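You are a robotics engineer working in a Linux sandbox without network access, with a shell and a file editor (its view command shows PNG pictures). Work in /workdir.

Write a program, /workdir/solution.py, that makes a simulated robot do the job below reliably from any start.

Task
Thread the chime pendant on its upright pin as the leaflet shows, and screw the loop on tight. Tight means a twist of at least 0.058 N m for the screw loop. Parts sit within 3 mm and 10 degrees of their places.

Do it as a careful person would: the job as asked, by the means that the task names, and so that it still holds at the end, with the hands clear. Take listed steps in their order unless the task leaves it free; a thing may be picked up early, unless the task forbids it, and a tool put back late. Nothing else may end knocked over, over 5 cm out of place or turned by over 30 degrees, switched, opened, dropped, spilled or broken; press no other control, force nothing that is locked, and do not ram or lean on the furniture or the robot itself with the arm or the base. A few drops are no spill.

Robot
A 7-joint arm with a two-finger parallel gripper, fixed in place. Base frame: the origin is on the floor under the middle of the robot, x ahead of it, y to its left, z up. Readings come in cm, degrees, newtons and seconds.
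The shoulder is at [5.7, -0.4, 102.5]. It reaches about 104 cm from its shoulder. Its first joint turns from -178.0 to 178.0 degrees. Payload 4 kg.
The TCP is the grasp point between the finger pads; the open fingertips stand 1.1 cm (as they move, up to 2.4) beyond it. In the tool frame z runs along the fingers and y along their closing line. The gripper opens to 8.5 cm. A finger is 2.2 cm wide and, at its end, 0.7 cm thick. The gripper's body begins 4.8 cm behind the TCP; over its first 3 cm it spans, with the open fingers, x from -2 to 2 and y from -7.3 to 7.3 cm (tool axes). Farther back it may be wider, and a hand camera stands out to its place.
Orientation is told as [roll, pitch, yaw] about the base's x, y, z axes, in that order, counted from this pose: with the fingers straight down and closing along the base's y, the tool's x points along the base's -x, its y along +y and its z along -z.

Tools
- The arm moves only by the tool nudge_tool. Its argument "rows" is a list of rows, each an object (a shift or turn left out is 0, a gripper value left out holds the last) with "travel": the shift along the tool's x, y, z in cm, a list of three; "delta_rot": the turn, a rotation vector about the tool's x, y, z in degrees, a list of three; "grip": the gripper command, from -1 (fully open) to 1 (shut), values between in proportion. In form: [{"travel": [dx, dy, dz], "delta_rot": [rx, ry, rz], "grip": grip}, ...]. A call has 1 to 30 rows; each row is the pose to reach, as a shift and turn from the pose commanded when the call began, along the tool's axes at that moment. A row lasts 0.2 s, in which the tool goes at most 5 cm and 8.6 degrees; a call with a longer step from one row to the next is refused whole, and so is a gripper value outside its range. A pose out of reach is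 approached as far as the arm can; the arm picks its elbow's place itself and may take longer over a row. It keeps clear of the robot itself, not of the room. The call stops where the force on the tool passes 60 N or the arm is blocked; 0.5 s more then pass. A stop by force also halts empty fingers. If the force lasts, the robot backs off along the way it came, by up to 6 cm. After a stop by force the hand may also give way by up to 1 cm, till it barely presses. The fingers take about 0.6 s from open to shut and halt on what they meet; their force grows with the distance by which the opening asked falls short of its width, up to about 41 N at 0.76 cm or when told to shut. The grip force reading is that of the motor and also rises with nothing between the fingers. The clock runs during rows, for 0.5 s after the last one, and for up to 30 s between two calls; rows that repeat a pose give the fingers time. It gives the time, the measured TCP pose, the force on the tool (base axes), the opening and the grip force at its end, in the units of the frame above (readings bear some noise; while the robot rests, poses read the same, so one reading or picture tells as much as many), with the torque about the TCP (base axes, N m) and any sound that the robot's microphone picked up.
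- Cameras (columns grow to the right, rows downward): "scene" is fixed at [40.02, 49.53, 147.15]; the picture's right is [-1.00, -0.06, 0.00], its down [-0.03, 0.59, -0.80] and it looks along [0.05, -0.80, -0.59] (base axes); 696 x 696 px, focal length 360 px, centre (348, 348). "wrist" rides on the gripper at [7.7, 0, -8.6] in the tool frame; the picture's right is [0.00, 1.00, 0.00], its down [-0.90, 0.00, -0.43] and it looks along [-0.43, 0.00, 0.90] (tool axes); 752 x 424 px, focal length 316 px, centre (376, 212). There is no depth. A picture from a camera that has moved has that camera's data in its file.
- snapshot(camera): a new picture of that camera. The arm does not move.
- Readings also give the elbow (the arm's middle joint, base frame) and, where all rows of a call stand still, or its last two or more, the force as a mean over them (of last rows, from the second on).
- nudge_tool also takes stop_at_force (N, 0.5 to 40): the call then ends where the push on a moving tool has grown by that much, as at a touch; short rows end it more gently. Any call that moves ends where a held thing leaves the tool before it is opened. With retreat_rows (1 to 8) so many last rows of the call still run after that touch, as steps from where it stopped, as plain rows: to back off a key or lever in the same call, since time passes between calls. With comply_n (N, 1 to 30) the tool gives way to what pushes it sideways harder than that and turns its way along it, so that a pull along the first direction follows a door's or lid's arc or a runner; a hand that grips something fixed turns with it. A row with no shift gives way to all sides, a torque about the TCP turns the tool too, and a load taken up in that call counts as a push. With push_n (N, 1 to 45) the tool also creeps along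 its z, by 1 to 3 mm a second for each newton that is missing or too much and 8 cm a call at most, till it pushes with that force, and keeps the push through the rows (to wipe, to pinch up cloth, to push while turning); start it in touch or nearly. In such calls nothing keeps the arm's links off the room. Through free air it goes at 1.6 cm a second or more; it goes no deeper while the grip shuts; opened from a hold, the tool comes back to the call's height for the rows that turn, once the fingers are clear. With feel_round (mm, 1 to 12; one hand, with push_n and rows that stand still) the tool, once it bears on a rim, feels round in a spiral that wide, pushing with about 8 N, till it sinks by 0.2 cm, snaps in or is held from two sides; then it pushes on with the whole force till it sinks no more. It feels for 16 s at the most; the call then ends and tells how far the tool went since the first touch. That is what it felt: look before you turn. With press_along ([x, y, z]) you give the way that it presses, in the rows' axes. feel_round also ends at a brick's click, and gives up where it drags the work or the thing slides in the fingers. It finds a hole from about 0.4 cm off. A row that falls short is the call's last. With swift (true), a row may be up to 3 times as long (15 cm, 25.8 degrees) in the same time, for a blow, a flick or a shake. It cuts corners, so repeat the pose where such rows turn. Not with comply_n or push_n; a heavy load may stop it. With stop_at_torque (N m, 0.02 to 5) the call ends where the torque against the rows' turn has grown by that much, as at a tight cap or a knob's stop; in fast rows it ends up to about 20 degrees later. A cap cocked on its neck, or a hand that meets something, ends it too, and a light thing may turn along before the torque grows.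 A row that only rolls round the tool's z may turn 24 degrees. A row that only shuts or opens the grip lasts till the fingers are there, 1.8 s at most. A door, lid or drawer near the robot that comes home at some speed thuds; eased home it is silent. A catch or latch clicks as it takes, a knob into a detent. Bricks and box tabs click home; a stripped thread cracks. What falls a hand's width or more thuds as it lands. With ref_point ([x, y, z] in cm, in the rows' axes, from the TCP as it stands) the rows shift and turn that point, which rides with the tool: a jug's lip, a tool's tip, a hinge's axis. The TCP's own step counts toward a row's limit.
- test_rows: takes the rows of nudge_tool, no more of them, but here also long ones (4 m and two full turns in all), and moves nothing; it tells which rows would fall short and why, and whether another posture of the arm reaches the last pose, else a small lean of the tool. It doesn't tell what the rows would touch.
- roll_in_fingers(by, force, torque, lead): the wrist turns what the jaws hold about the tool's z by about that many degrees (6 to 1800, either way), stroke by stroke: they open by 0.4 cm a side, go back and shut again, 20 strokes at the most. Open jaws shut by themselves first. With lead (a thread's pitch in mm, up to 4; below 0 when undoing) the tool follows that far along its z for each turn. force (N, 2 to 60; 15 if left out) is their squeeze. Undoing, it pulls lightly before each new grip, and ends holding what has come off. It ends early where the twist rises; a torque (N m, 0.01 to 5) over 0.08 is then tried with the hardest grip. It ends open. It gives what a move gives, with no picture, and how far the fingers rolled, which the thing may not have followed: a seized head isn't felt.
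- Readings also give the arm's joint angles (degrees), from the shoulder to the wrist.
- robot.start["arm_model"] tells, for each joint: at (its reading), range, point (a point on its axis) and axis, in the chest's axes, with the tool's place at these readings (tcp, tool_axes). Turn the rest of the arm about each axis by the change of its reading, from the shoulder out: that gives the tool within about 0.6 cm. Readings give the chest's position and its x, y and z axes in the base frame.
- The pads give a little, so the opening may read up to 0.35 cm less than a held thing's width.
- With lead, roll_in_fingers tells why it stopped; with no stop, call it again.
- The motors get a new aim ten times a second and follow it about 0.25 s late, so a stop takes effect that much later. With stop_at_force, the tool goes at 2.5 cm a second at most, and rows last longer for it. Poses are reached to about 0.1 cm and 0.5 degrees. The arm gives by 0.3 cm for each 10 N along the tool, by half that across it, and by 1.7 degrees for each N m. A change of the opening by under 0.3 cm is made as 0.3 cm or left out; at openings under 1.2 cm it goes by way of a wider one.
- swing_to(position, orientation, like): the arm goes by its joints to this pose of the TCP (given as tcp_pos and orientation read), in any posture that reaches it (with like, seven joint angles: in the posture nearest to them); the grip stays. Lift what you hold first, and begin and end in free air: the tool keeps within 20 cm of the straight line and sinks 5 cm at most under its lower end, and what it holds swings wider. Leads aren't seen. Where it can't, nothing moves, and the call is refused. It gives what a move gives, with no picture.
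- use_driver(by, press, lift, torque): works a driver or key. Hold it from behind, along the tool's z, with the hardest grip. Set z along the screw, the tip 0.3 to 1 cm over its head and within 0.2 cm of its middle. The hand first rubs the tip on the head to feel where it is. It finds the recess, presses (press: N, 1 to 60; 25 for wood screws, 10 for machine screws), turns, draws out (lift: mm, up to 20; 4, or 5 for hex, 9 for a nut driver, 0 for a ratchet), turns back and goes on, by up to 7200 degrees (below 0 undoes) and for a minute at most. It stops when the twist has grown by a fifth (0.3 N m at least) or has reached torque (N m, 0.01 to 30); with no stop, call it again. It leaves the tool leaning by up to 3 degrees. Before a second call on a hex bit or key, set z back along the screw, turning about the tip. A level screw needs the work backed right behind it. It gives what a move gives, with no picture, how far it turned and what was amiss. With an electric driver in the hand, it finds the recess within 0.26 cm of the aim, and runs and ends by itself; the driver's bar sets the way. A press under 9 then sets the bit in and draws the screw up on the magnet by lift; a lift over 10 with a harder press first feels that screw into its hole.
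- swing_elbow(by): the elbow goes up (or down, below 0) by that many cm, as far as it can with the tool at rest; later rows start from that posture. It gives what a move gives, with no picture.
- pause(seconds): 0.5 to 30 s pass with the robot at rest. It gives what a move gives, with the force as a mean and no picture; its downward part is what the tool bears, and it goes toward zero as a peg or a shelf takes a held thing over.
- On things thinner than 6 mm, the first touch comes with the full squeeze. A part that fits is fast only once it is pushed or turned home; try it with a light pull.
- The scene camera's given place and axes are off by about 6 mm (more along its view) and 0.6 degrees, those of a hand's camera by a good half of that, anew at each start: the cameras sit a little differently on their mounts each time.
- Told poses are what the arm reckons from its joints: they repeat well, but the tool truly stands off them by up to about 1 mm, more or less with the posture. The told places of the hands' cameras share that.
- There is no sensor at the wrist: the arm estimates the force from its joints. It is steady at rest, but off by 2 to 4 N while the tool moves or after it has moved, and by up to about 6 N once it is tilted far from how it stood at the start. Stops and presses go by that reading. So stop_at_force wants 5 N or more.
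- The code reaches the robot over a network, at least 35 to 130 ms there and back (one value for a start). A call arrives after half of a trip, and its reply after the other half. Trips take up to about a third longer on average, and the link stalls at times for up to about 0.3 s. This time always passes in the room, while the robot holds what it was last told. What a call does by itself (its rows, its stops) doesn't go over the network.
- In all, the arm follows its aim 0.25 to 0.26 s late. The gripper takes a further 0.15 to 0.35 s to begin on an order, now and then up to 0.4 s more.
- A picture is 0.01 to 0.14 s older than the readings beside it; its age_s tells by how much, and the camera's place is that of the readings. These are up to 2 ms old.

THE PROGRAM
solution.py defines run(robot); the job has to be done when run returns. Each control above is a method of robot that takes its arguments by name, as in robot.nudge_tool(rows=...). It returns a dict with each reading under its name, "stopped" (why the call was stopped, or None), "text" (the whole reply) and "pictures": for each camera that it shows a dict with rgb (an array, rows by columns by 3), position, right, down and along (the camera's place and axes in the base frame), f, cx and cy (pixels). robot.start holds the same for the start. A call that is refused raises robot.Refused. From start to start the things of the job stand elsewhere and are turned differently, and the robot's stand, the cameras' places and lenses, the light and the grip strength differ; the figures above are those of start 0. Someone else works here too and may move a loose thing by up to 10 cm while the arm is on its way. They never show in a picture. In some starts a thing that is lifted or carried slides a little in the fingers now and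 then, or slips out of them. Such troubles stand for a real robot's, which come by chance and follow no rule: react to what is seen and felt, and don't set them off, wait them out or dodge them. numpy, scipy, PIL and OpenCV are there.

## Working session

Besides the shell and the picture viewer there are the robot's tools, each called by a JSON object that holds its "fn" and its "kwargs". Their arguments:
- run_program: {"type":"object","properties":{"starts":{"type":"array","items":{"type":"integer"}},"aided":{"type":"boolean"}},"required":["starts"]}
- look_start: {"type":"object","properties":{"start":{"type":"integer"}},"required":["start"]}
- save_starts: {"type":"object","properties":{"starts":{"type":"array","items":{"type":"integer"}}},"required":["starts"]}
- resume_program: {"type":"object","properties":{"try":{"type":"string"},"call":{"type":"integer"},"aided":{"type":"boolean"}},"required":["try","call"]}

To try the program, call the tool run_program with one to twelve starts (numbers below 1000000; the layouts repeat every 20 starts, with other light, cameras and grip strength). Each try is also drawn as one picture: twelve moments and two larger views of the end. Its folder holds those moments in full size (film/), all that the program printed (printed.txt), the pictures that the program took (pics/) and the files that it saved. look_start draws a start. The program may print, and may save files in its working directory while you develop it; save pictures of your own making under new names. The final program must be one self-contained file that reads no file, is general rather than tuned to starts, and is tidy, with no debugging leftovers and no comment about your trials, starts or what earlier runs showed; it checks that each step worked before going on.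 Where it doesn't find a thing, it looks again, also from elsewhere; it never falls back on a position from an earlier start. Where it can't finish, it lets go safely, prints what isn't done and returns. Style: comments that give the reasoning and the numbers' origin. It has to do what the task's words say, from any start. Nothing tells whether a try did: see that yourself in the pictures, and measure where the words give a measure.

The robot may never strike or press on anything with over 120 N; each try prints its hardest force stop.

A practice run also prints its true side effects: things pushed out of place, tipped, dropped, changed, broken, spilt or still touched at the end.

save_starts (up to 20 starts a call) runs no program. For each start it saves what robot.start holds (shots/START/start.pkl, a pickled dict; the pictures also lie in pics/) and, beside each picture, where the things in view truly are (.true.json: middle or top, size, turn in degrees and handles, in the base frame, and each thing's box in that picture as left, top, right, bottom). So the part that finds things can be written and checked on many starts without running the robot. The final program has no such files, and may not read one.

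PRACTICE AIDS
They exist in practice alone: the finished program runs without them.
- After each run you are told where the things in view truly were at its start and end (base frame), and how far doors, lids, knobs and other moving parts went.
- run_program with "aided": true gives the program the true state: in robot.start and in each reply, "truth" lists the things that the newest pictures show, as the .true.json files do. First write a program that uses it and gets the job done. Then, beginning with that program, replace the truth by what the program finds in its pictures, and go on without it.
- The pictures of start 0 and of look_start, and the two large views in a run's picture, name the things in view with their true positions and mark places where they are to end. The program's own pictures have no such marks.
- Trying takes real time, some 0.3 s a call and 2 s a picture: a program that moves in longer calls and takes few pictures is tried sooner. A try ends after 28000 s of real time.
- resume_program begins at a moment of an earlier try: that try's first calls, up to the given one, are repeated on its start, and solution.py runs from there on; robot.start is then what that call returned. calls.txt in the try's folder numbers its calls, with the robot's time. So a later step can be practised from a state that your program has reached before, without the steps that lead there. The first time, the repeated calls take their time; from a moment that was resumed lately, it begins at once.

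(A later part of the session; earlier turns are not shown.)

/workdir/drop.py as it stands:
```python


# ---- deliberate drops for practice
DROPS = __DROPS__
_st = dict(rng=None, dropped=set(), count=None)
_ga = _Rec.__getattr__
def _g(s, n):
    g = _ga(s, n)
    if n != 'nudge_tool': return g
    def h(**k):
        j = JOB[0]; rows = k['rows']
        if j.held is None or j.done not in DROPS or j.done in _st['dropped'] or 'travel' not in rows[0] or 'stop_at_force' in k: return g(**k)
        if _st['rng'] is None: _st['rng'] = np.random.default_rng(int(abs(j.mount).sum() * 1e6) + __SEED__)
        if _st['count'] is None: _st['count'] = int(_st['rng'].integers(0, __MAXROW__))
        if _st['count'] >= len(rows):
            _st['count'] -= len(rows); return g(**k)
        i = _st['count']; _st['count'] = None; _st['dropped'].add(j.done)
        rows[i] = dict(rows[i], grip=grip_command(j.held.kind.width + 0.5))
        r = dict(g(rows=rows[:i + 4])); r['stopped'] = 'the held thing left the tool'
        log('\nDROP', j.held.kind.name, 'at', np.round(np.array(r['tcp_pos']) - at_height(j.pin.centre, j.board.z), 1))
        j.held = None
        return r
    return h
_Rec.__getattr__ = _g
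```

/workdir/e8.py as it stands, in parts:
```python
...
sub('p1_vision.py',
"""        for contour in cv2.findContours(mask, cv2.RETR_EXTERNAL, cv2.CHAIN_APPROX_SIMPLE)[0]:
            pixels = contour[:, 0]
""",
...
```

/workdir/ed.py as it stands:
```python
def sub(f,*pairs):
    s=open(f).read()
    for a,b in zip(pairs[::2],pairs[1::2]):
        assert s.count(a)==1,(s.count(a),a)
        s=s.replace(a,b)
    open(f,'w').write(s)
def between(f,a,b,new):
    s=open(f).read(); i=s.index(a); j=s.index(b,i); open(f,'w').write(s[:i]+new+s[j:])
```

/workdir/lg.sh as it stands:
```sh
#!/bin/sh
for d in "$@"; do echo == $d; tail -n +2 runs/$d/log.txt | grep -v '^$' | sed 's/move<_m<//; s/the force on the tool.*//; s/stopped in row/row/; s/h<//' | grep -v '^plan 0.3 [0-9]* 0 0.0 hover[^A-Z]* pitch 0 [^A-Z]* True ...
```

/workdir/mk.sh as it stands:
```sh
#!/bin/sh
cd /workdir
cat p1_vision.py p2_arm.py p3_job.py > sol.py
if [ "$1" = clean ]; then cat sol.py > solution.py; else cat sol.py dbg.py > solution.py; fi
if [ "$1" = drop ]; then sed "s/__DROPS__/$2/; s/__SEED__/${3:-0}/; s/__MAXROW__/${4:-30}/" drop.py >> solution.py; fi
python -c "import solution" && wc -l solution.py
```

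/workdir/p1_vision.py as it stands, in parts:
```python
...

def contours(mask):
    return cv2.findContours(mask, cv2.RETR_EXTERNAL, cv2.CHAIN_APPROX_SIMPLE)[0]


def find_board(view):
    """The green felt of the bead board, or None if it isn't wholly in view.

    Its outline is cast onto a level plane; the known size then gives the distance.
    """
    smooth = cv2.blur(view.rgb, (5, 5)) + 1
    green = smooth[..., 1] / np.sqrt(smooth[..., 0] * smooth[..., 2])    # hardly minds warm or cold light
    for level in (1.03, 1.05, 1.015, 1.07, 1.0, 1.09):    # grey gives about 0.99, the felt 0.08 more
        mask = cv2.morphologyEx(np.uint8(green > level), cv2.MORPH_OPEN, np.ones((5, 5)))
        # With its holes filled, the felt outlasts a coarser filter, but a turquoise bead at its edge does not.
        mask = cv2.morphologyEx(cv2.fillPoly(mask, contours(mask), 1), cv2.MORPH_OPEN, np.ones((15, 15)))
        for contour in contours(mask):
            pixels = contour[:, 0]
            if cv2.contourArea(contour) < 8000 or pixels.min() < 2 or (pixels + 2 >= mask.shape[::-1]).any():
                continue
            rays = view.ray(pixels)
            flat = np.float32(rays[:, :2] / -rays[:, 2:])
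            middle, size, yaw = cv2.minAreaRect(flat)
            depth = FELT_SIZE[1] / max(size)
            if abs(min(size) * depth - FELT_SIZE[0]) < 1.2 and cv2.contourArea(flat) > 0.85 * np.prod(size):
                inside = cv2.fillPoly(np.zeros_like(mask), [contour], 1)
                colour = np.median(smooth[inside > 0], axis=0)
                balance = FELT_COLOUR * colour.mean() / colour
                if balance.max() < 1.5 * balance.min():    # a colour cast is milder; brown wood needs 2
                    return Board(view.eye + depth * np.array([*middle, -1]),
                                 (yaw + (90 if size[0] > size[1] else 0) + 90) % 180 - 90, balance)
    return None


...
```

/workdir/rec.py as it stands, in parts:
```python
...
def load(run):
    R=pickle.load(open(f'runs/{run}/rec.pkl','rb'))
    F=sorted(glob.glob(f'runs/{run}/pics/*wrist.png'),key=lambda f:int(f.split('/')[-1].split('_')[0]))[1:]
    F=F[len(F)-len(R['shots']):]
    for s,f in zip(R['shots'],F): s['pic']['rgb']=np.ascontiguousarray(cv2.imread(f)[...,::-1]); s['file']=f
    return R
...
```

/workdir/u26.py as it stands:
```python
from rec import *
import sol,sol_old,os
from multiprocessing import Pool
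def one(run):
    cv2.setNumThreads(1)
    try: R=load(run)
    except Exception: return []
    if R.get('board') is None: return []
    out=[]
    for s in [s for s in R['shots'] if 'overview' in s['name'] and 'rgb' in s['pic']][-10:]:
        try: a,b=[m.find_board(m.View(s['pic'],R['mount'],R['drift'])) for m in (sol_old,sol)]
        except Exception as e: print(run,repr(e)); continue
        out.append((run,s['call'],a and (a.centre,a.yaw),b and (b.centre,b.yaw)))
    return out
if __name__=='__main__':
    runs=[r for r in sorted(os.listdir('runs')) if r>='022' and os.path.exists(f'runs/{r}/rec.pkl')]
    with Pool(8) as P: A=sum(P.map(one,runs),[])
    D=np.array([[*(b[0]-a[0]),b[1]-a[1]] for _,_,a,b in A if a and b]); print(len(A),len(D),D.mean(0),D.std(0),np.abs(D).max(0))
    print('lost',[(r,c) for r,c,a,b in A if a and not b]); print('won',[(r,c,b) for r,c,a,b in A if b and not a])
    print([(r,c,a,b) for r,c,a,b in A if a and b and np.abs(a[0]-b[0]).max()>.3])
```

```bash
cd /workdir && cp p1_vision.py p1_tmp.py && cat > e9.py <<'EOF'
from ed import *
sub('p1_vision.py',
"""        # With its holes filled, the felt outlasts a coarser filter, but a turquoise bead at its edge does not.
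        mask = cv2.morphologyEx(cv2.fillPoly(mask, contours(mask), 1), cv2.MORPH_OPEN, np.ones((15, 15)))
        for contour in contours(mask):
""",
"""        for contour in cv2.findContours(mask, cv2.RETR_EXTERNAL, cv2.CHAIN_APPROX_SIMPLE)[0]:
""",
"""def contours(mask):
    return cv2.findContours(mask, cv2.RETR_EXTERNAL, cv2.CHAIN_APPROX_SIMPLE)[0]


""","",
"""    for level in (1.03,""","""    green[cv2.dilate(green, np.ones((7, 7))) > 1.25] = 0    # turquoise, which may lie at the felt's edge
    for level in (1.03,""")
EOF
python e9.py; ./mk.sh; python u26.py
```

```text
1459 solution.py
329 283 [-0.01 -0.    0.01 -0.  ] [0.04 0.01 0.03 0.01] [0.39 0.05 0.36 0.08]
lost [('024_start42', 145), ('024_start42', 224), ('025_start42', 6), ('025_start43', 6), ('025_start43', 138), ('030_start103', 6)]
won [('040_start6', 1050, (array([55.46, -5.06, 91.08]), -0.0491790771484375)), ('040_start6', 1052, (array([55.48, -4.97, 91.03]), 0.06660269945859909))]
[('022_start23', 280, (array([65.76,  4.9 , 91.24]), -0.07625579833984375), (array([65.41,  4.9 , 91.24]), -0.07625579833984375)), ('022_start23', 316, (array([65.76,  4.92, 91.26]), 0.0027056674007326365), (array([65.38,  4.92, 91.26]), 0.0027056674007326365)), ('023_start43', 350, (array([66.43,  5.42, 91.12]), 1.6052706241607666), (array([66.28,  5.45, 91.48]), 1.5698329210281372))]
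```

```bash
cd /workdir && cat > e10.py <<'EOF'
from ed import *
sub('p1_vision.py',
"""    green[cv2.dilate(green, np.ones((7, 7))) > 1.25] = 0    # turquoise, which may lie at the felt's edge
""","""    green[smooth[..., 1] > 1.3 * smooth[..., 0] + 10] = 0    # turquoise, which may lie at the felt's edge
""")
EOF
python e10.py; ./mk.sh; python u26.py; python - <<'EOF'
from rec import *
import os
o=[]
for r in sorted(os.listdir('runs')):
    if r>='022' and os.path.exists(f'runs/{r}/rec.pkl'):
        R=pickle.load(open(f'runs/{r}/rec.pkl','rb'))
        if R.get('board'): b=R['board'][2]; o.append(1.02/.91*b[0]/b[1])
print(min(o),max(o))
EOF
```

```text
1459 solution.py
329 289 [-0. -0.  0.  0.] [0.03 0.   0.02 0.  ] [0.39 0.04 0.36 0.05]
lost []
won [('040_start6', 1050, (array([55.55, -5.07, 91.17]), -0.0506439208984375)), ('040_start6', 1052, (array([55.69, -4.97, 91.03]), 0.06660269945859909))]
[('022_start23', 280, (array([65.76,  4.9 , 91.24]), -0.07625579833984375), (array([65.41,  4.9 , 91.24]), -0.07625579833984375)), ('022_start23', 316, (array([65.76,  4.92, 91.26]), 0.0027056674007326365), (array([65.38,  4.92, 91.26]), 0.0027056674007326365)), ('023_start43', 350, (array([66.43,  5.42, 91.12]), 1.6052706241607666), (array([66.28,  5.45, 91.48]), 1.5698329210281372))]
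0.7709251166097929 1.2085698932958127
```

```bash
cd /workdir && ./mk.sh drop "range(12)" 5 30
```

```text
1483 solution.py
```

{"fn": "run_program", "kwargs": {"starts": [2,4,7,8], "aided": true}}

```text
start 2: the program ran to its end; ended at 720 s after 415 calls; force stops 0; side effects: none; picture: runs/041_start2/film.png
truly, at the start (base frame, cm): fluted spacer middle [55.0, -8.0, 92.1], turned -90.0 degrees; pierced dome middle [64.5, 10.0, 92.6], turned -90.0 degrees; chime ball middle [55.0, 18.5, 92.6], turned -90.0 degrees; gilt band middle [64.5, 18.5, 92.3], turned -90.0 degrees; pierced dome middle [64.5, -10.0, 92.6], turned -90.0 degrees; fluted spacer middle [55.0, -13.2, 92.1], turned -90.0 degrees; turquoise bead middle [60.9, -18.5, 92.4], turned -90.0 degrees; lapis bead middle [55.0, 13.2, 92.3], turned -90.0 degrees; fluted spacer middle [55.0, -18.5, 92.1], turned -90.0 degrees
truly, at the end (base frame, cm): carnelian bead middle [60.5, -0.1, 93.6], turned -75.0 degrees; fluted spacer middle [60.5, 0.0, 94.3], turned -117.0 degrees; pierced dome middle [60.5, 0.2, 95.4], turned -145.0 degrees; chime ball middle [60.6, 0.9, 95.6], turned 1.0 degrees; gilt band middle [64.5, 18.5, 92.3], turned -90.0 degrees; pierced dome middle [64.5, -10.0, 92.6], turned -90.0 degrees; fluted spacer middle [55.0, -13.2, 92.1], turned -90.0 degrees; turquoise bead middle [60.9, -18.5, 92.4], turned -90.0 degrees; lapis bead middle [55.0, 13.2, 92.3], turned -90.0 degrees; fluted spacer middle [55.0, -18.5, 92.1], turned -90.0 degrees; carnelian bead middle [66.7, -18.5, 92.3], turned -90.0 degrees; screw loop middle [54.3, 0.0, 93.0], turned -90.0 degrees; pendant pin middle [60.5, 0.0, 96.8], turned -90.0 degrees; bead board middle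 [60.5, 0.0, 91.4], turned -90.0 degrees; pendant leaflet middle [79.5, 1.4, 102.0], turned -90.0 degrees; binding wire spool middle [81.0, -22.5, 92.5], turned -90.0 degrees
Step 1, carnelian bead: it slipped out of the fingers.
Step 2, fluted spacer: it slipped out of the fingers.
Step 2, fluted spacer: the fingers did not close on its width.
Step 2, fluted spacer: it has to be set down for a better grip.
Step 3, pierced dome (cup): it slipped out of the fingers.
Step 3, pierced dome (cup): it is not where it was.
Step 4, chime ball: it slipped out of the fingers.
Stopped: a chime ball was not found. Not done: chime ball, gilt band, pierced dome (cap), fluted spacer, turquoise bead, lapis bead, fluted spacer, carnelian bead, screw loop

start 4: the program ran to its end; ended at 1115 s after 729 calls; force stops 0; side effects: none; picture: runs/041_start4/film.png
truly, at the start (base frame, cm): carnelian bead middle [45.0, 13.0, 92.3], turned -90.0 degrees; fluted spacer middle [45.0, -3.0, 92.1], turned -90.0 degrees; pierced dome middle [54.5, 15.0, 92.6], turned -90.0 degrees; chime ball middle [45.0, 23.5, 92.6], turned -90.0 degrees; gilt band middle [54.5, 23.5, 92.3], turned -90.0 degrees; pierced dome middle [54.5, -5.0, 92.6], turned -90.0 degrees; fluted spacer middle [45.0, -8.2, 92.1], turned -90.0 degrees; turquoise bead middle [50.9, -13.5, 92.4], turned -90.0 degrees; fluted spacer middle [45.0, -13.5, 92.1], turned -90.0 degrees; carnelian bead middle [56.7, -13.5, 92.3], turned -90.0 degrees; screw loop middle [44.3, 5.0, 93.0], turned -90.0 degrees; pendant pin middle [50.5, 5.0, 96.8], turned -90.0 degrees; silver ring middle [68.5, -28.7, 90.6], turned -90.0 degrees; silver ring middle [69.3, -26.3, 90.6], turned -90.0 degrees; binding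 wire spool middle [71.0, -17.5, 92.5], turned -90.0 degrees; bead board middle [50.5, 5.0, 91.4], turned -90.0 degrees
truly, at the end (base frame, cm): fluted spacer middle [45.0, -3.0, 92.1], turned -90.0 degrees; pierced dome middle [50.5, 4.9, 95.3], turned -78.0 degrees; chime ball middle [50.6, 5.0, 95.7], turned -157.0 degrees; gilt band middle [50.5, 4.9, 96.2], turned -132.0 degrees; pierced dome middle [50.5, 4.9, 97.0], turned -166.0 degrees; lapis bead middle [45.0, 18.2, 92.3], turned -90.0 degrees; fluted spacer middle [50.5, 5.0, 98.0], turned -54.0 degrees; carnelian bead middle [56.7, -13.5, 92.3], turned -90.0 degrees; screw loop middle [44.3, 5.0, 93.0], turned -90.0 degrees; pendant pin middle [50.5, 5.0, 96.8], turned -90.0 degrees; bead board middle [50.5, 5.0, 91.4], turned -90.0 degrees; pendant leaflet middle [69.5, 5.8, 102.0], turned -90.0 degrees; parts dish middle [70.5, -28.0, 90.9], turned -90.0 degrees; hand file middle [78.0, -27.5, 91.1], turned -86.0 degrees
truly, parts that move: chain-nose pliers handle turns from 0 (shut) to 28 (open) degrees: 0 at the start, 0 to 0 on the way, 0 at the end
Step 1, carnelian bead: it slipped out of the fingers.
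Step 2, fluted spacer: it slipped out of the fingers.
Step 2, fluted spacer: the fingers did not close on its width.
Step 3, pierced dome (cup): it slipped out of the fingers.
Step 3, pierced dome (cup): it has to be set down for a better grip.
Step 4, chime ball: it slipped out of the fingers.
Step 5, gilt band: it slipped out of the fingers.
Step 6, pierced dome (cap): it slipped out of the fingers.
Step 6, pierced dome (cap): it has to be set down for a better grip.
Step 7, fluted spacer: it slipped out of the fingers.
Step 8, turquoise bead: it slipped out of the fingers.
Step 8, turquoise bead: it has to be set down for a better grip.
Step 8, turquoise bead: it met the tip of the pin.
Step 8, turquoise bead: it slipped out of the fingers.
Stopped: a turquoise bead was not found. Not done: turquoise bead, lapis bead, fluted spacer, carnelian bead, screw loop

start 7: the program ran to its end; ended at 2665 s after 1480 calls; force stops 0; side effects: none; picture: runs/041_start7/film.png
truly, at the start (base frame, cm): carnelian bead middle [45.0, -2.0, 92.3], turned -90.0 degrees; fluted spacer middle [45.0, -18.0, 92.1], turned -90.0 degrees; pierced dome middle [54.5, 0.0, 92.6], turned -90.0 degrees; chime ball middle [45.0, 8.5, 92.6], turned -90.0 degrees; gilt band middle [54.5, 8.5, 92.3], turned -90.0 degrees; pierced dome middle [54.5, -20.0, 92.6], turned -90.0 degrees; fluted spacer middle [45.0, -23.2, 92.1], turned -90.0 degrees; turquoise bead middle [50.9, -28.5, 92.4], turned -90.0 degrees; lapis bead middle [45.0, 3.2, 92.3], turned -90.0 degrees; fluted spacer middle [45.0, -28.5, 92.1], turned -90.0 degrees; carnelian bead middle [56.7, -28.5, 92.3], turned -90.0 degrees; screw loop middle [44.3, -10.0, 93.0], turned -90.0 degrees;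 pendant pin middle [50.5, -10.0, 96.8], turned -90.0 degrees; bead board middle [50.5, -10.0, 91.4], turned -90.0 degrees; pendant leaflet middle [69.5, -9.2, 102.0], turned -90.0 degrees
truly, at the end (base frame, cm): carnelian bead middle [50.5, -10.1, 93.6], turned 64.0 degrees; fluted spacer middle [50.5, -10.0, 98.0], turned -67.0 degrees; pierced dome middle [50.5, -10.0, 95.3], turned -40.0 degrees; chime ball middle [50.5, -10.0, 95.7], turned 15.0 degrees; gilt band middle [50.5, -10.1, 96.2], turned -54.0 degrees; pierced dome middle [50.5, -10.0, 97.0], turned 85.0 degrees; turquoise bead middle [50.5, -10.0, 98.8], turned -10.0 degrees; lapis bead middle [50.5, -10.0, 99.7], turned -64.0 degrees; fluted spacer middle [50.4, -10.0, 100.4], turned -95.0 degrees; carnelian bead middle [50.5, -10.0, 101.1], turned -116.0 degrees; screw loop middle [50.5, -10.0, 102.7], turned -84.0 degrees; bead board middle [50.5, -10.0, 91.4], turned -90.0 degrees; pendant leaflet middle [69.5, -9.2, 102.0], turned -90.0 degrees; binding wire spool middle [71.0, -32.5, 92.5], turned -90.0 degrees; medium doming die middle [71.0, 17.0, 92.6], turned -90.0 degrees; silver ring middle [69.3, -41.3, 90.6], turned -90.0 degrees
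Step 1, carnelian bead: it slipped out of the fingers.
Step 1, carnelian bead: it has to be set down for a better grip.
Step 2, fluted spacer: it slipped out of the fingers.
Step 2, fluted spacer: the fingers did not close on its width.
Step 2, fluted spacer: it had to be pushed into the open.
Step 2, fluted spacer: it had to be pushed into the open.
Step 2, fluted spacer: it had to be pushed into the open.
Step 2, fluted spacer: it had to be pushed into the open.
Step 3, pierced dome (cup): it slipped out of the fingers.
Step 4, chime ball: it slipped out of the fingers.
Step 4, chime ball: it has to be set down for a better grip.
Step 5, gilt band: it slipped out of the fingers.
Step 6, pierced dome (cap): it slipped out of the fingers.
Step 6, pierced dome (cap): it has to be set down for a better grip.
Step 7, fluted spacer: it slipped out of the fingers.
Step 8, turquoise bead: it slipped out of the fingers.
Step 8, turquoise bead: it had to be pushed into the open.
Step 9, lapis bead: it slipped out of the fingers.
Step 10, fluted spacer: it slipped out of the fingers.
Step 11, carnelian bead: it slipped out of the fingers.
Step 12, screw loop: it slipped out of the fingers.
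Step 12, screw loop: it had to be pushed into the open.
Step 12, screw loop: it had to be pushed into the open.
Step 12, screw loop: it had to be pushed into the open.
Step 12, screw loop: it has to be set down for a better grip.
Step 12, screw loop: the fingers did not close on its width.
The pendant is threaded and its loop is tight.

start 8: the program ran to its end; ended at 1668 s after 975 calls; force stops 0; side effects: none; picture: runs/041_start8/film.png
truly, at the start (base frame, cm): carnelian bead middle [45.0, 3.0, 92.3], turned -90.0 degrees; fluted spacer middle [45.0, -13.0, 92.1], turned -90.0 degrees; pierced dome middle [54.5, 5.0, 92.6], turned -90.0 degrees; chime ball middle [45.0, 13.5, 92.6], turned -90.0 degrees; gilt band middle [54.5, 13.5, 92.3], turned -90.0 degrees; pierced dome middle [54.5, -15.0, 92.6], turned -90.0 degrees; fluted spacer middle [45.0, -18.2, 92.1], turned -90.0 degrees; turquoise bead middle [50.9, -23.5, 92.4], turned -90.0 degrees; lapis bead middle [45.0, 8.2, 92.3], turned -90.0 degrees; fluted spacer middle [45.0, -23.5, 92.1], turned -90.0 degrees; carnelian bead middle [56.7, -23.5, 92.3], turned -90.0 degrees; screw loop middle [44.3, -5.0, 93.0], turned -90.0 degrees; pendant pin middle [50.5, -5.0, 96.8], turned -90.0 degrees; bead board middle [50.5, -5.0, 91.4], turned -90.0 degrees; pendant leaflet middle [69.5, -4.2, 102.0], turned -90.0 degrees
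truly, at the end (base frame, cm): carnelian bead middle [50.5, -5.0, 93.6], turned 67.0 degrees; pierced dome middle [50.5, -5.0, 95.3], turned -57.0 degrees; chime ball middle [50.5, -5.0, 95.7], turned -85.0 degrees; gilt band middle [50.5, -5.0, 96.2], turned -146.0 degrees; pierced dome middle [51.5, 5.9, 91.9], turned 104.0 degrees; fluted spacer middle [45.0, -18.2, 92.1], turned -90.0 degrees; turquoise bead middle [50.9, -23.5, 92.4], turned -90.0 degrees; lapis bead middle [45.0, 8.2, 92.3], turned -90.0 degrees; fluted spacer middle [45.0, -23.5, 92.1], turned -90.0 degrees; carnelian bead middle [56.7, -23.5, 92.3], turned -90.0 degrees; screw loop middle [44.3, -5.0, 93.0], turned -90.0 degrees; pendant pin middle [50.5, -5.0, 96.8], turned -90.0 degrees; bead board middle [50.5, -5.0, 91.4], turned -90.0 degrees; medium doming die middle [71.0, 22.0, 92.6], turned -90.0 degrees; pendant leaflet middle [69.5, -4.2, 102.0], turned -90.0 degrees; medium ball punch middle [71.0, 41.6, 95.5], turned -90.0 degrees
Step 1, carnelian bead: it slipped out of the fingers.
Step 1, carnelian bead: it has to be set down for a better grip.
Step 2, fluted spacer: it slipped out of the fingers.
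Step 2, fluted spacer: it slipped out of the fingers.
Step 3, pierced dome (cup): it slipped out of the fingers.
Step 4, chime ball: it slipped out of the fingers.
Step 5, gilt band: it slipped out of the fingers.
Step 5, gilt band: it is not where it was.
Step 6, pierced dome (cap): it slipped out of the fingers.
Step 6, pierced dome (cap): it has to be set down for a better grip.
Step 6, pierced dome (cap): it has to be set down for a better grip.
Step 6, pierced dome (cap): it is not where it was.
Step 6, pierced dome (cap): it has to be set down for a better grip.
Step 6, pierced dome (cap): it is not where it was.
Step 6, pierced dome (cap): it has to be set down for a better grip.
Step 6, pierced dome (cap): it has to be set down for a better grip.
Step 6, pierced dome (cap): it has to be set down for a better grip.
Step 6, pierced dome (cap): it has to be set down for a better grip.
Step 6, pierced dome (cap): it is not where it was.
Step 6, pierced dome (cap): it has to be set down for a better grip.
Step 6, pierced dome (cap): it is not where it was.
Step 6, pierced dome (cap): it has to be set down for a better grip.
Step 6, pierced dome (cap): it has to be set down for a better grip.
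Step 6, pierced dome (cap): it has to be set down for a better grip.
Stopped: the pierced dome (cap) could not be brought to its place. Not done: pierced dome (cap), fluted spacer, turquoise bead, lapis bead, fluted spacer, carnelian bead, screw loop
```

```bash
cd /workdir; ls; wc -l p1_vision.py p2_arm.py p3_job.py; cat mk.sh; ./lg.sh 041_start8 | grep -v short | tail -80
```

```text
a.txt
an1.py
an2.py
an3.py
b.txt
cal.py
data.py
dbg.py
drop.py
e1.py
e10.py
e2.py
e3.py
e4.py
e5.py
e6.py
e7.py
e8.py
e9.py
ed.py
eye.py
fit.py
kin.py
lg.sh
lib0.py
lib1.py
mk.sh
mounts.pkl
mounts2.pkl
near.py
old_gather.py
p1_tmp.py
p1_v3.py
p1_v4.py
p1_v5.py
p1_v6.py
p1_vision.py
p2_arm.py
p2_v2.py
p2_v4.py
p2_v5.py
p2_v6.py
p3_job.py
p3_v2.py
p3_v3.py
p3_v4.py
p3_v5.py
p3_v6.py
params.pkl
pics
rec.py
res.py
runs
samples.pkl
shots
skew.py
slides.pkl
sm.py
sol.py
sol_old.py
solution.py
start0
t1.py
t2.py
t3.py
t4.py
t5.py
t6.py
t7.py
tr.py
tune.py
tune2.py
u1.py
u10.py
u11.py
u12.py
u13.py
u14.py
u15.py
u16.py
u17.py
u18.py
u19.py
u2.py
u20.py
u21.py
u22.py
u23.py
u24.py
u25.py
u26.py
u3.py
u4.py
u5.py
u6.py
u7.py
u8.py
u9.py
v1.py
v2.py
v3.py
v4.py
view
vw.py
  614 p1_vision.py
  179 p2_arm.py
  628 p3_job.py
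 1421 total
#!/bin/sh
cd /workdir
cat p1_vision.py p2_arm.py p3_job.py > sol.py
if [ "$1" = clean ]; then cat sol.py > solution.py; else cat sol.py dbg.py > solution.py; fi
if [ "$1" = drop ]; then sed "s/__DROPS__/$2/; s/__SEED__/${3:-0}/; s/__MAXROW__/${4:-30}/" drop.py >> solution.py; fi
python -c "import solution" && wc -l solution.py
found carnelian bead [ 49.56 -19.17  91.72] 0 [0. 0. 1.] 1.67
plan 0.3 140 0 0.0 -0.02 hover rnelian bead [-0.01  0.04] 1.72 grip [-0.03 -0.03  2.09] 1.44 1.27 20 slide 0.00 pitch 0 tip [ 0.02 -0.01  0.  ] 1.18 slide 0.00 slide 0.00 seat [0.   0.   0.11] 0 1.56 True
plan 0.3 20 0 0.0 -0.45 hover luted spacer [0.05 0.  ] 1.73 grip [0.04 0.01 1.77] 1.57 1.4 17 
DROP fluted spacer at [-0.  -7.  15.2]
MISHAP 135 it slipped out of the fingers
found fluted spacer [ 50.55 -12.05  91.52] 0 [0. 0. 1.] 1.58
plan 0.3 50 0 0.0 0.08 hover luted spacer [-0.02 -0.  ] 1.71 grip [ 0.01 -0.02  2.3 ] 1.53 1.4 19   stop 165 travel<lift<thread<add [50.58, -12.05, 95.03] [0.9, 0.3, -0.6] 0.71 row 5: the held thing left the tool; the commande
MISHAP 165 it slipped out of the fingers
found fluted spacer [ 50.8  -12.45  91.52] 0 [0. 0. 1.] 1.67
plan 0.3 120 0 0.0 0.08 hover luted spacer [ 0.02 -0.02] 1.63 grip [-0.18  0.01  2.31] 1.5 1.4 19 slide -0.04 pitch 0 tip [ 0.02 -0.02  0.  ] 1.35 slide 0.00 slide 0.00 seat [0.   0.   0.19] 0 1.21 True
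plan 0.3 20 0 0.0 -0.45 hover d dome (cup) [-0.03 -0.  ] 1.6 grip [-0.06  0.01  1.97] 1.2 4.09 17 
DROP pierced dome (cup) at [0.  7.  6.6]
MISHAP 215 it slipped out of the fingers
found pierced dome (cup) [51.11  2.38 92.02] 0 [0. 0. 1.] 1.69
plan 0.3 50 0 0.0 -0.45 hover d dome (cup) [-0.04 -0.01] 1.44 grip [-0.04 -0.04  1.96] 1.26 4.09 17 slide 0.00 pitch 0 tip [ 0.03 -0.24  0.  ] 1.32 slide 0.04 slide 0.00 seat [-0.03  0.05  0.  ] 2 1.38 True
plan 0.3 20 0 0.0 -0.35 hover chime ball [-0.01  0.02] 1.64 hole 0.6 3 [ 0.04 -0.03  1.  ] grip [-0.04  0.02  1.74] 1.05 1.55 17 
DROP chime ball at [-5.5 18.4  6.6]
MISHAP 273 it slipped out of the fingers
found chime ball [45.04 13.43 92.67] 0 [0. 0. 1.] 1.58
hole 20 0.71 3 [ 0.02 -0.05  1.  ]; plan 0.3 80 0 0.0 -0.35 hover chime ball [0.   0.03] 1.59 hole 0.72 3 [-0.04 -0.03  1.  ] grip [-0.07 -0.01  1.75] 1.16 1.52 18 slide 0.00 pitch 0 tip [-0.01 -0.01  0.  ] 1.28 slide 0.00 slide 0.00 seat [
plan 0.3 20 0 0.0 -0.2 hover gilt band [-0.01  0.04] 2.3 grip [0.01 0.02 1.68] 2.07 4.53 18 
DROP gilt band at [0.5 8.6 6.6]
MISHAP 328 it slipped out of the fingers
found gilt band [52.93  8.25 91.72] 0 [0. 0. 1.] 2.33
plan 0.3 80 0 0.0 -0.02 hover gilt band [ 0.36 -0.12] 0.1 
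MISHAP 347 it is not where it was
found gilt band [50.02  1.98 91.72] 0 [0. 0. 1.] 2.02
plan 0.3 140 0 0.0 -0.02 hover gilt band [-0.07  0.01] 2.31 grip [-0.03 -0.01  1.83] 2.22 4.53 18 slide -0.04 pitch 0 tip [-0.02 -0.02  0.  ] 1.29 slide -0.04 below [-0.01  0.02 -6.78] 1.53 slide -0.02 seat [-0.03 -0.01  0.  ] 3 2.27 True
plan 0.3 20 0 0.0 -0.25 hover d dome (cap) [0.03 0.02] 1.66 grip [-0.04 -0.02  1.41] 1.32 4.09 18 
DROP pierced dome (cap) at [-0.  -1.8 17.1]
MISHAP 415 it slipped out of the fingers
seat [-0.26  0.09  0.  ] 8 0.35 False
seat [ 0.11 -0.18  0.  ] 1 0.26 False
seat [ 0.14 -0.19  0.  ] 15 0.58 False
seat [ 0.2  -0.24  0.  ] 6 0.87 False
found pierced dome (cap) [50.39 -9.59 91.96] 179 [ 0.    0.01 -1.  ] 1.74
plan 0.3 260 17 -0.0 0.0 hover d dome (cap) [-0.01 -0.02] 2.18 grip [-0.12  0.03  2.25] 1.6 4.09 18 
MISHAP 504 it has to be set down for a better grip
found pierced dome (cap) [50.45  8.88 92.01] 179 [-0.    0.01 -1.  ] 1.29
plan 0.3 111 -40 -0.0 -0.0 hover d dome (cap) [-0.07  0.12] 0.79 grip [-0.03 -0.02  2.38] 0.87 4.09 19 
MISHAP 540 it has to be set down for a better grip
found pierced dome (cap) [51.37  5.23 91.98] 180 [ 0.  0. -1.] 1.37
plan 0.3 278 -40 -0.0 -0.0 hover d dome (cap) [ 0.06 -0.31] 0.75 
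MISHAP 572 it is not where it was
found pierced dome (cap) [51.38  5.22 91.96] 179 [ 0.01  0.01 -1.  ] 1.47
plan 0.3 289 -40 -0.0 -0.0 hover d dome (cap) [ 0.02 -0.17] 0.89 grip [-0.01 -0.3   2.44] 0.2 4.09 18 
MISHAP 599 it has to be set down for a better grip
found pierced dome (cap) [51.17  5.38 92.  ] 180 [ 0.01  0.01 -1.  ] 1.47
plan 0.3 278 -40 -0.0 -0.0 hover d dome (cap) [ 0.03 -0.22] 0.69 
MISHAP 632 it is not where it was
found pierced dome (cap) [51.18  5.39 91.96] 180 [ 0.01  0.   -1.  ] 1.45
plan 0.3 288 -40 -0.0 -0.0 hover d dome (cap) [ 0.01 -0.01] 0.77 grip [1.11 0.05 1.41] 0.31 4.09 17 
MISHAP 659 it has to be set down for a better grip
found pierced dome (cap) [51.92  5.17 91.99] 179 [ 0.    0.01 -1.  ] 1.41
plan 0.3 278 -40 -0.0 -0.0 hover d dome (cap) [ 0.01 -0.19] 0.78 grip [0.27 0.23 2.15] 0.57 4.09 18 
MISHAP 696 it has to be set down for a better grip
found pierced dome (cap) [51.91  5.65 91.95] 179 [ 0.01  0.01 -1.  ] 1.37
plan 0.3 299 -40 -0.0 -0.0 hover d dome (cap) [ 0.11 -0.21] 1.21 grip [-0.2   0.08  2.58] 0.52 4.09 17 
MISHAP 733 it has to be set down for a better grip
found pierced dome (cap) [51.72  5.93 91.98] 179 [ 0.02  0.   -1.  ] 1.38
plan 0.3 268 -40 -0.0 -0.0 hover d dome (cap) [ 0.   -0.23] 0.95 grip [0.26 0.3  2.17] 0.55 4.09 18 
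MISHAP 770 it has to be set down for a better grip
found pierced dome (cap) [52.    5.61 92.  ] 179 [ 0.01  0.01 -1.  ] 1.39
plan 0.3 268 -40 -0.0 -0.0 hover d dome (cap) [ 0.42 -0.52] 0.69 
MISHAP 803 it is not where it was
found pierced dome (cap) [52.01  5.61 91.96] 179 [ 0.01  0.01 -1.  ] 1.54
plan 0.3 299 -40 -0.0 -0.0 hover d dome (cap) [ 0.07 -0.12] 1.28 grip [-0.46 -0.01  2.83] 0.49 4.09 18 
MISHAP 830 it has to be set down for a better grip
found pierced dome (cap) [51.62  6.32 91.91] 179 [ 0.01  0.01 -1.  ] 1.27
plan 0.3 259 -40 0.4 0.0 hover d dome (cap) [-0.06 -0.33] 0.97 
MISHAP 862 it is not where it was
found pierced dome (cap) [51.58  6.29 92.  ] 179 [-0.    0.01 -1.  ] 1.59
plan 0.3 258 -40 -0.0 -0.0 hover d dome (cap) [ 0.   -0.13] 1.03 grip [0.37 0.34 2.12] 0.56 4.09 18 
MISHAP 888 it has to be set down for a better grip
found pierced dome (cap) [52.06  5.63 91.95] 179 [ 0.01  0.01 -1.  ] 1.35
plan 0.3 299 -40 -0.0 -0.0 hover d dome (cap) [ 0.11 -0.18] 1.2 grip [-0.08  0.06  2.43] 0.62 4.09 18 
MISHAP 925 it has to be set down for a better grip
found pierced dome (cap) [51.51  5.99 91.92] 179 [ 0.01  0.01 -1.  ] 1.34
plan 0.3 269 -40 0.4 -0.0 hover d dome (cap) [-0.01 -0.29] 0.88 grip [0.74 0.1  2.17] 0.47 4.09 18 
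MISHAP 962 it has to be set down for a better grip
```

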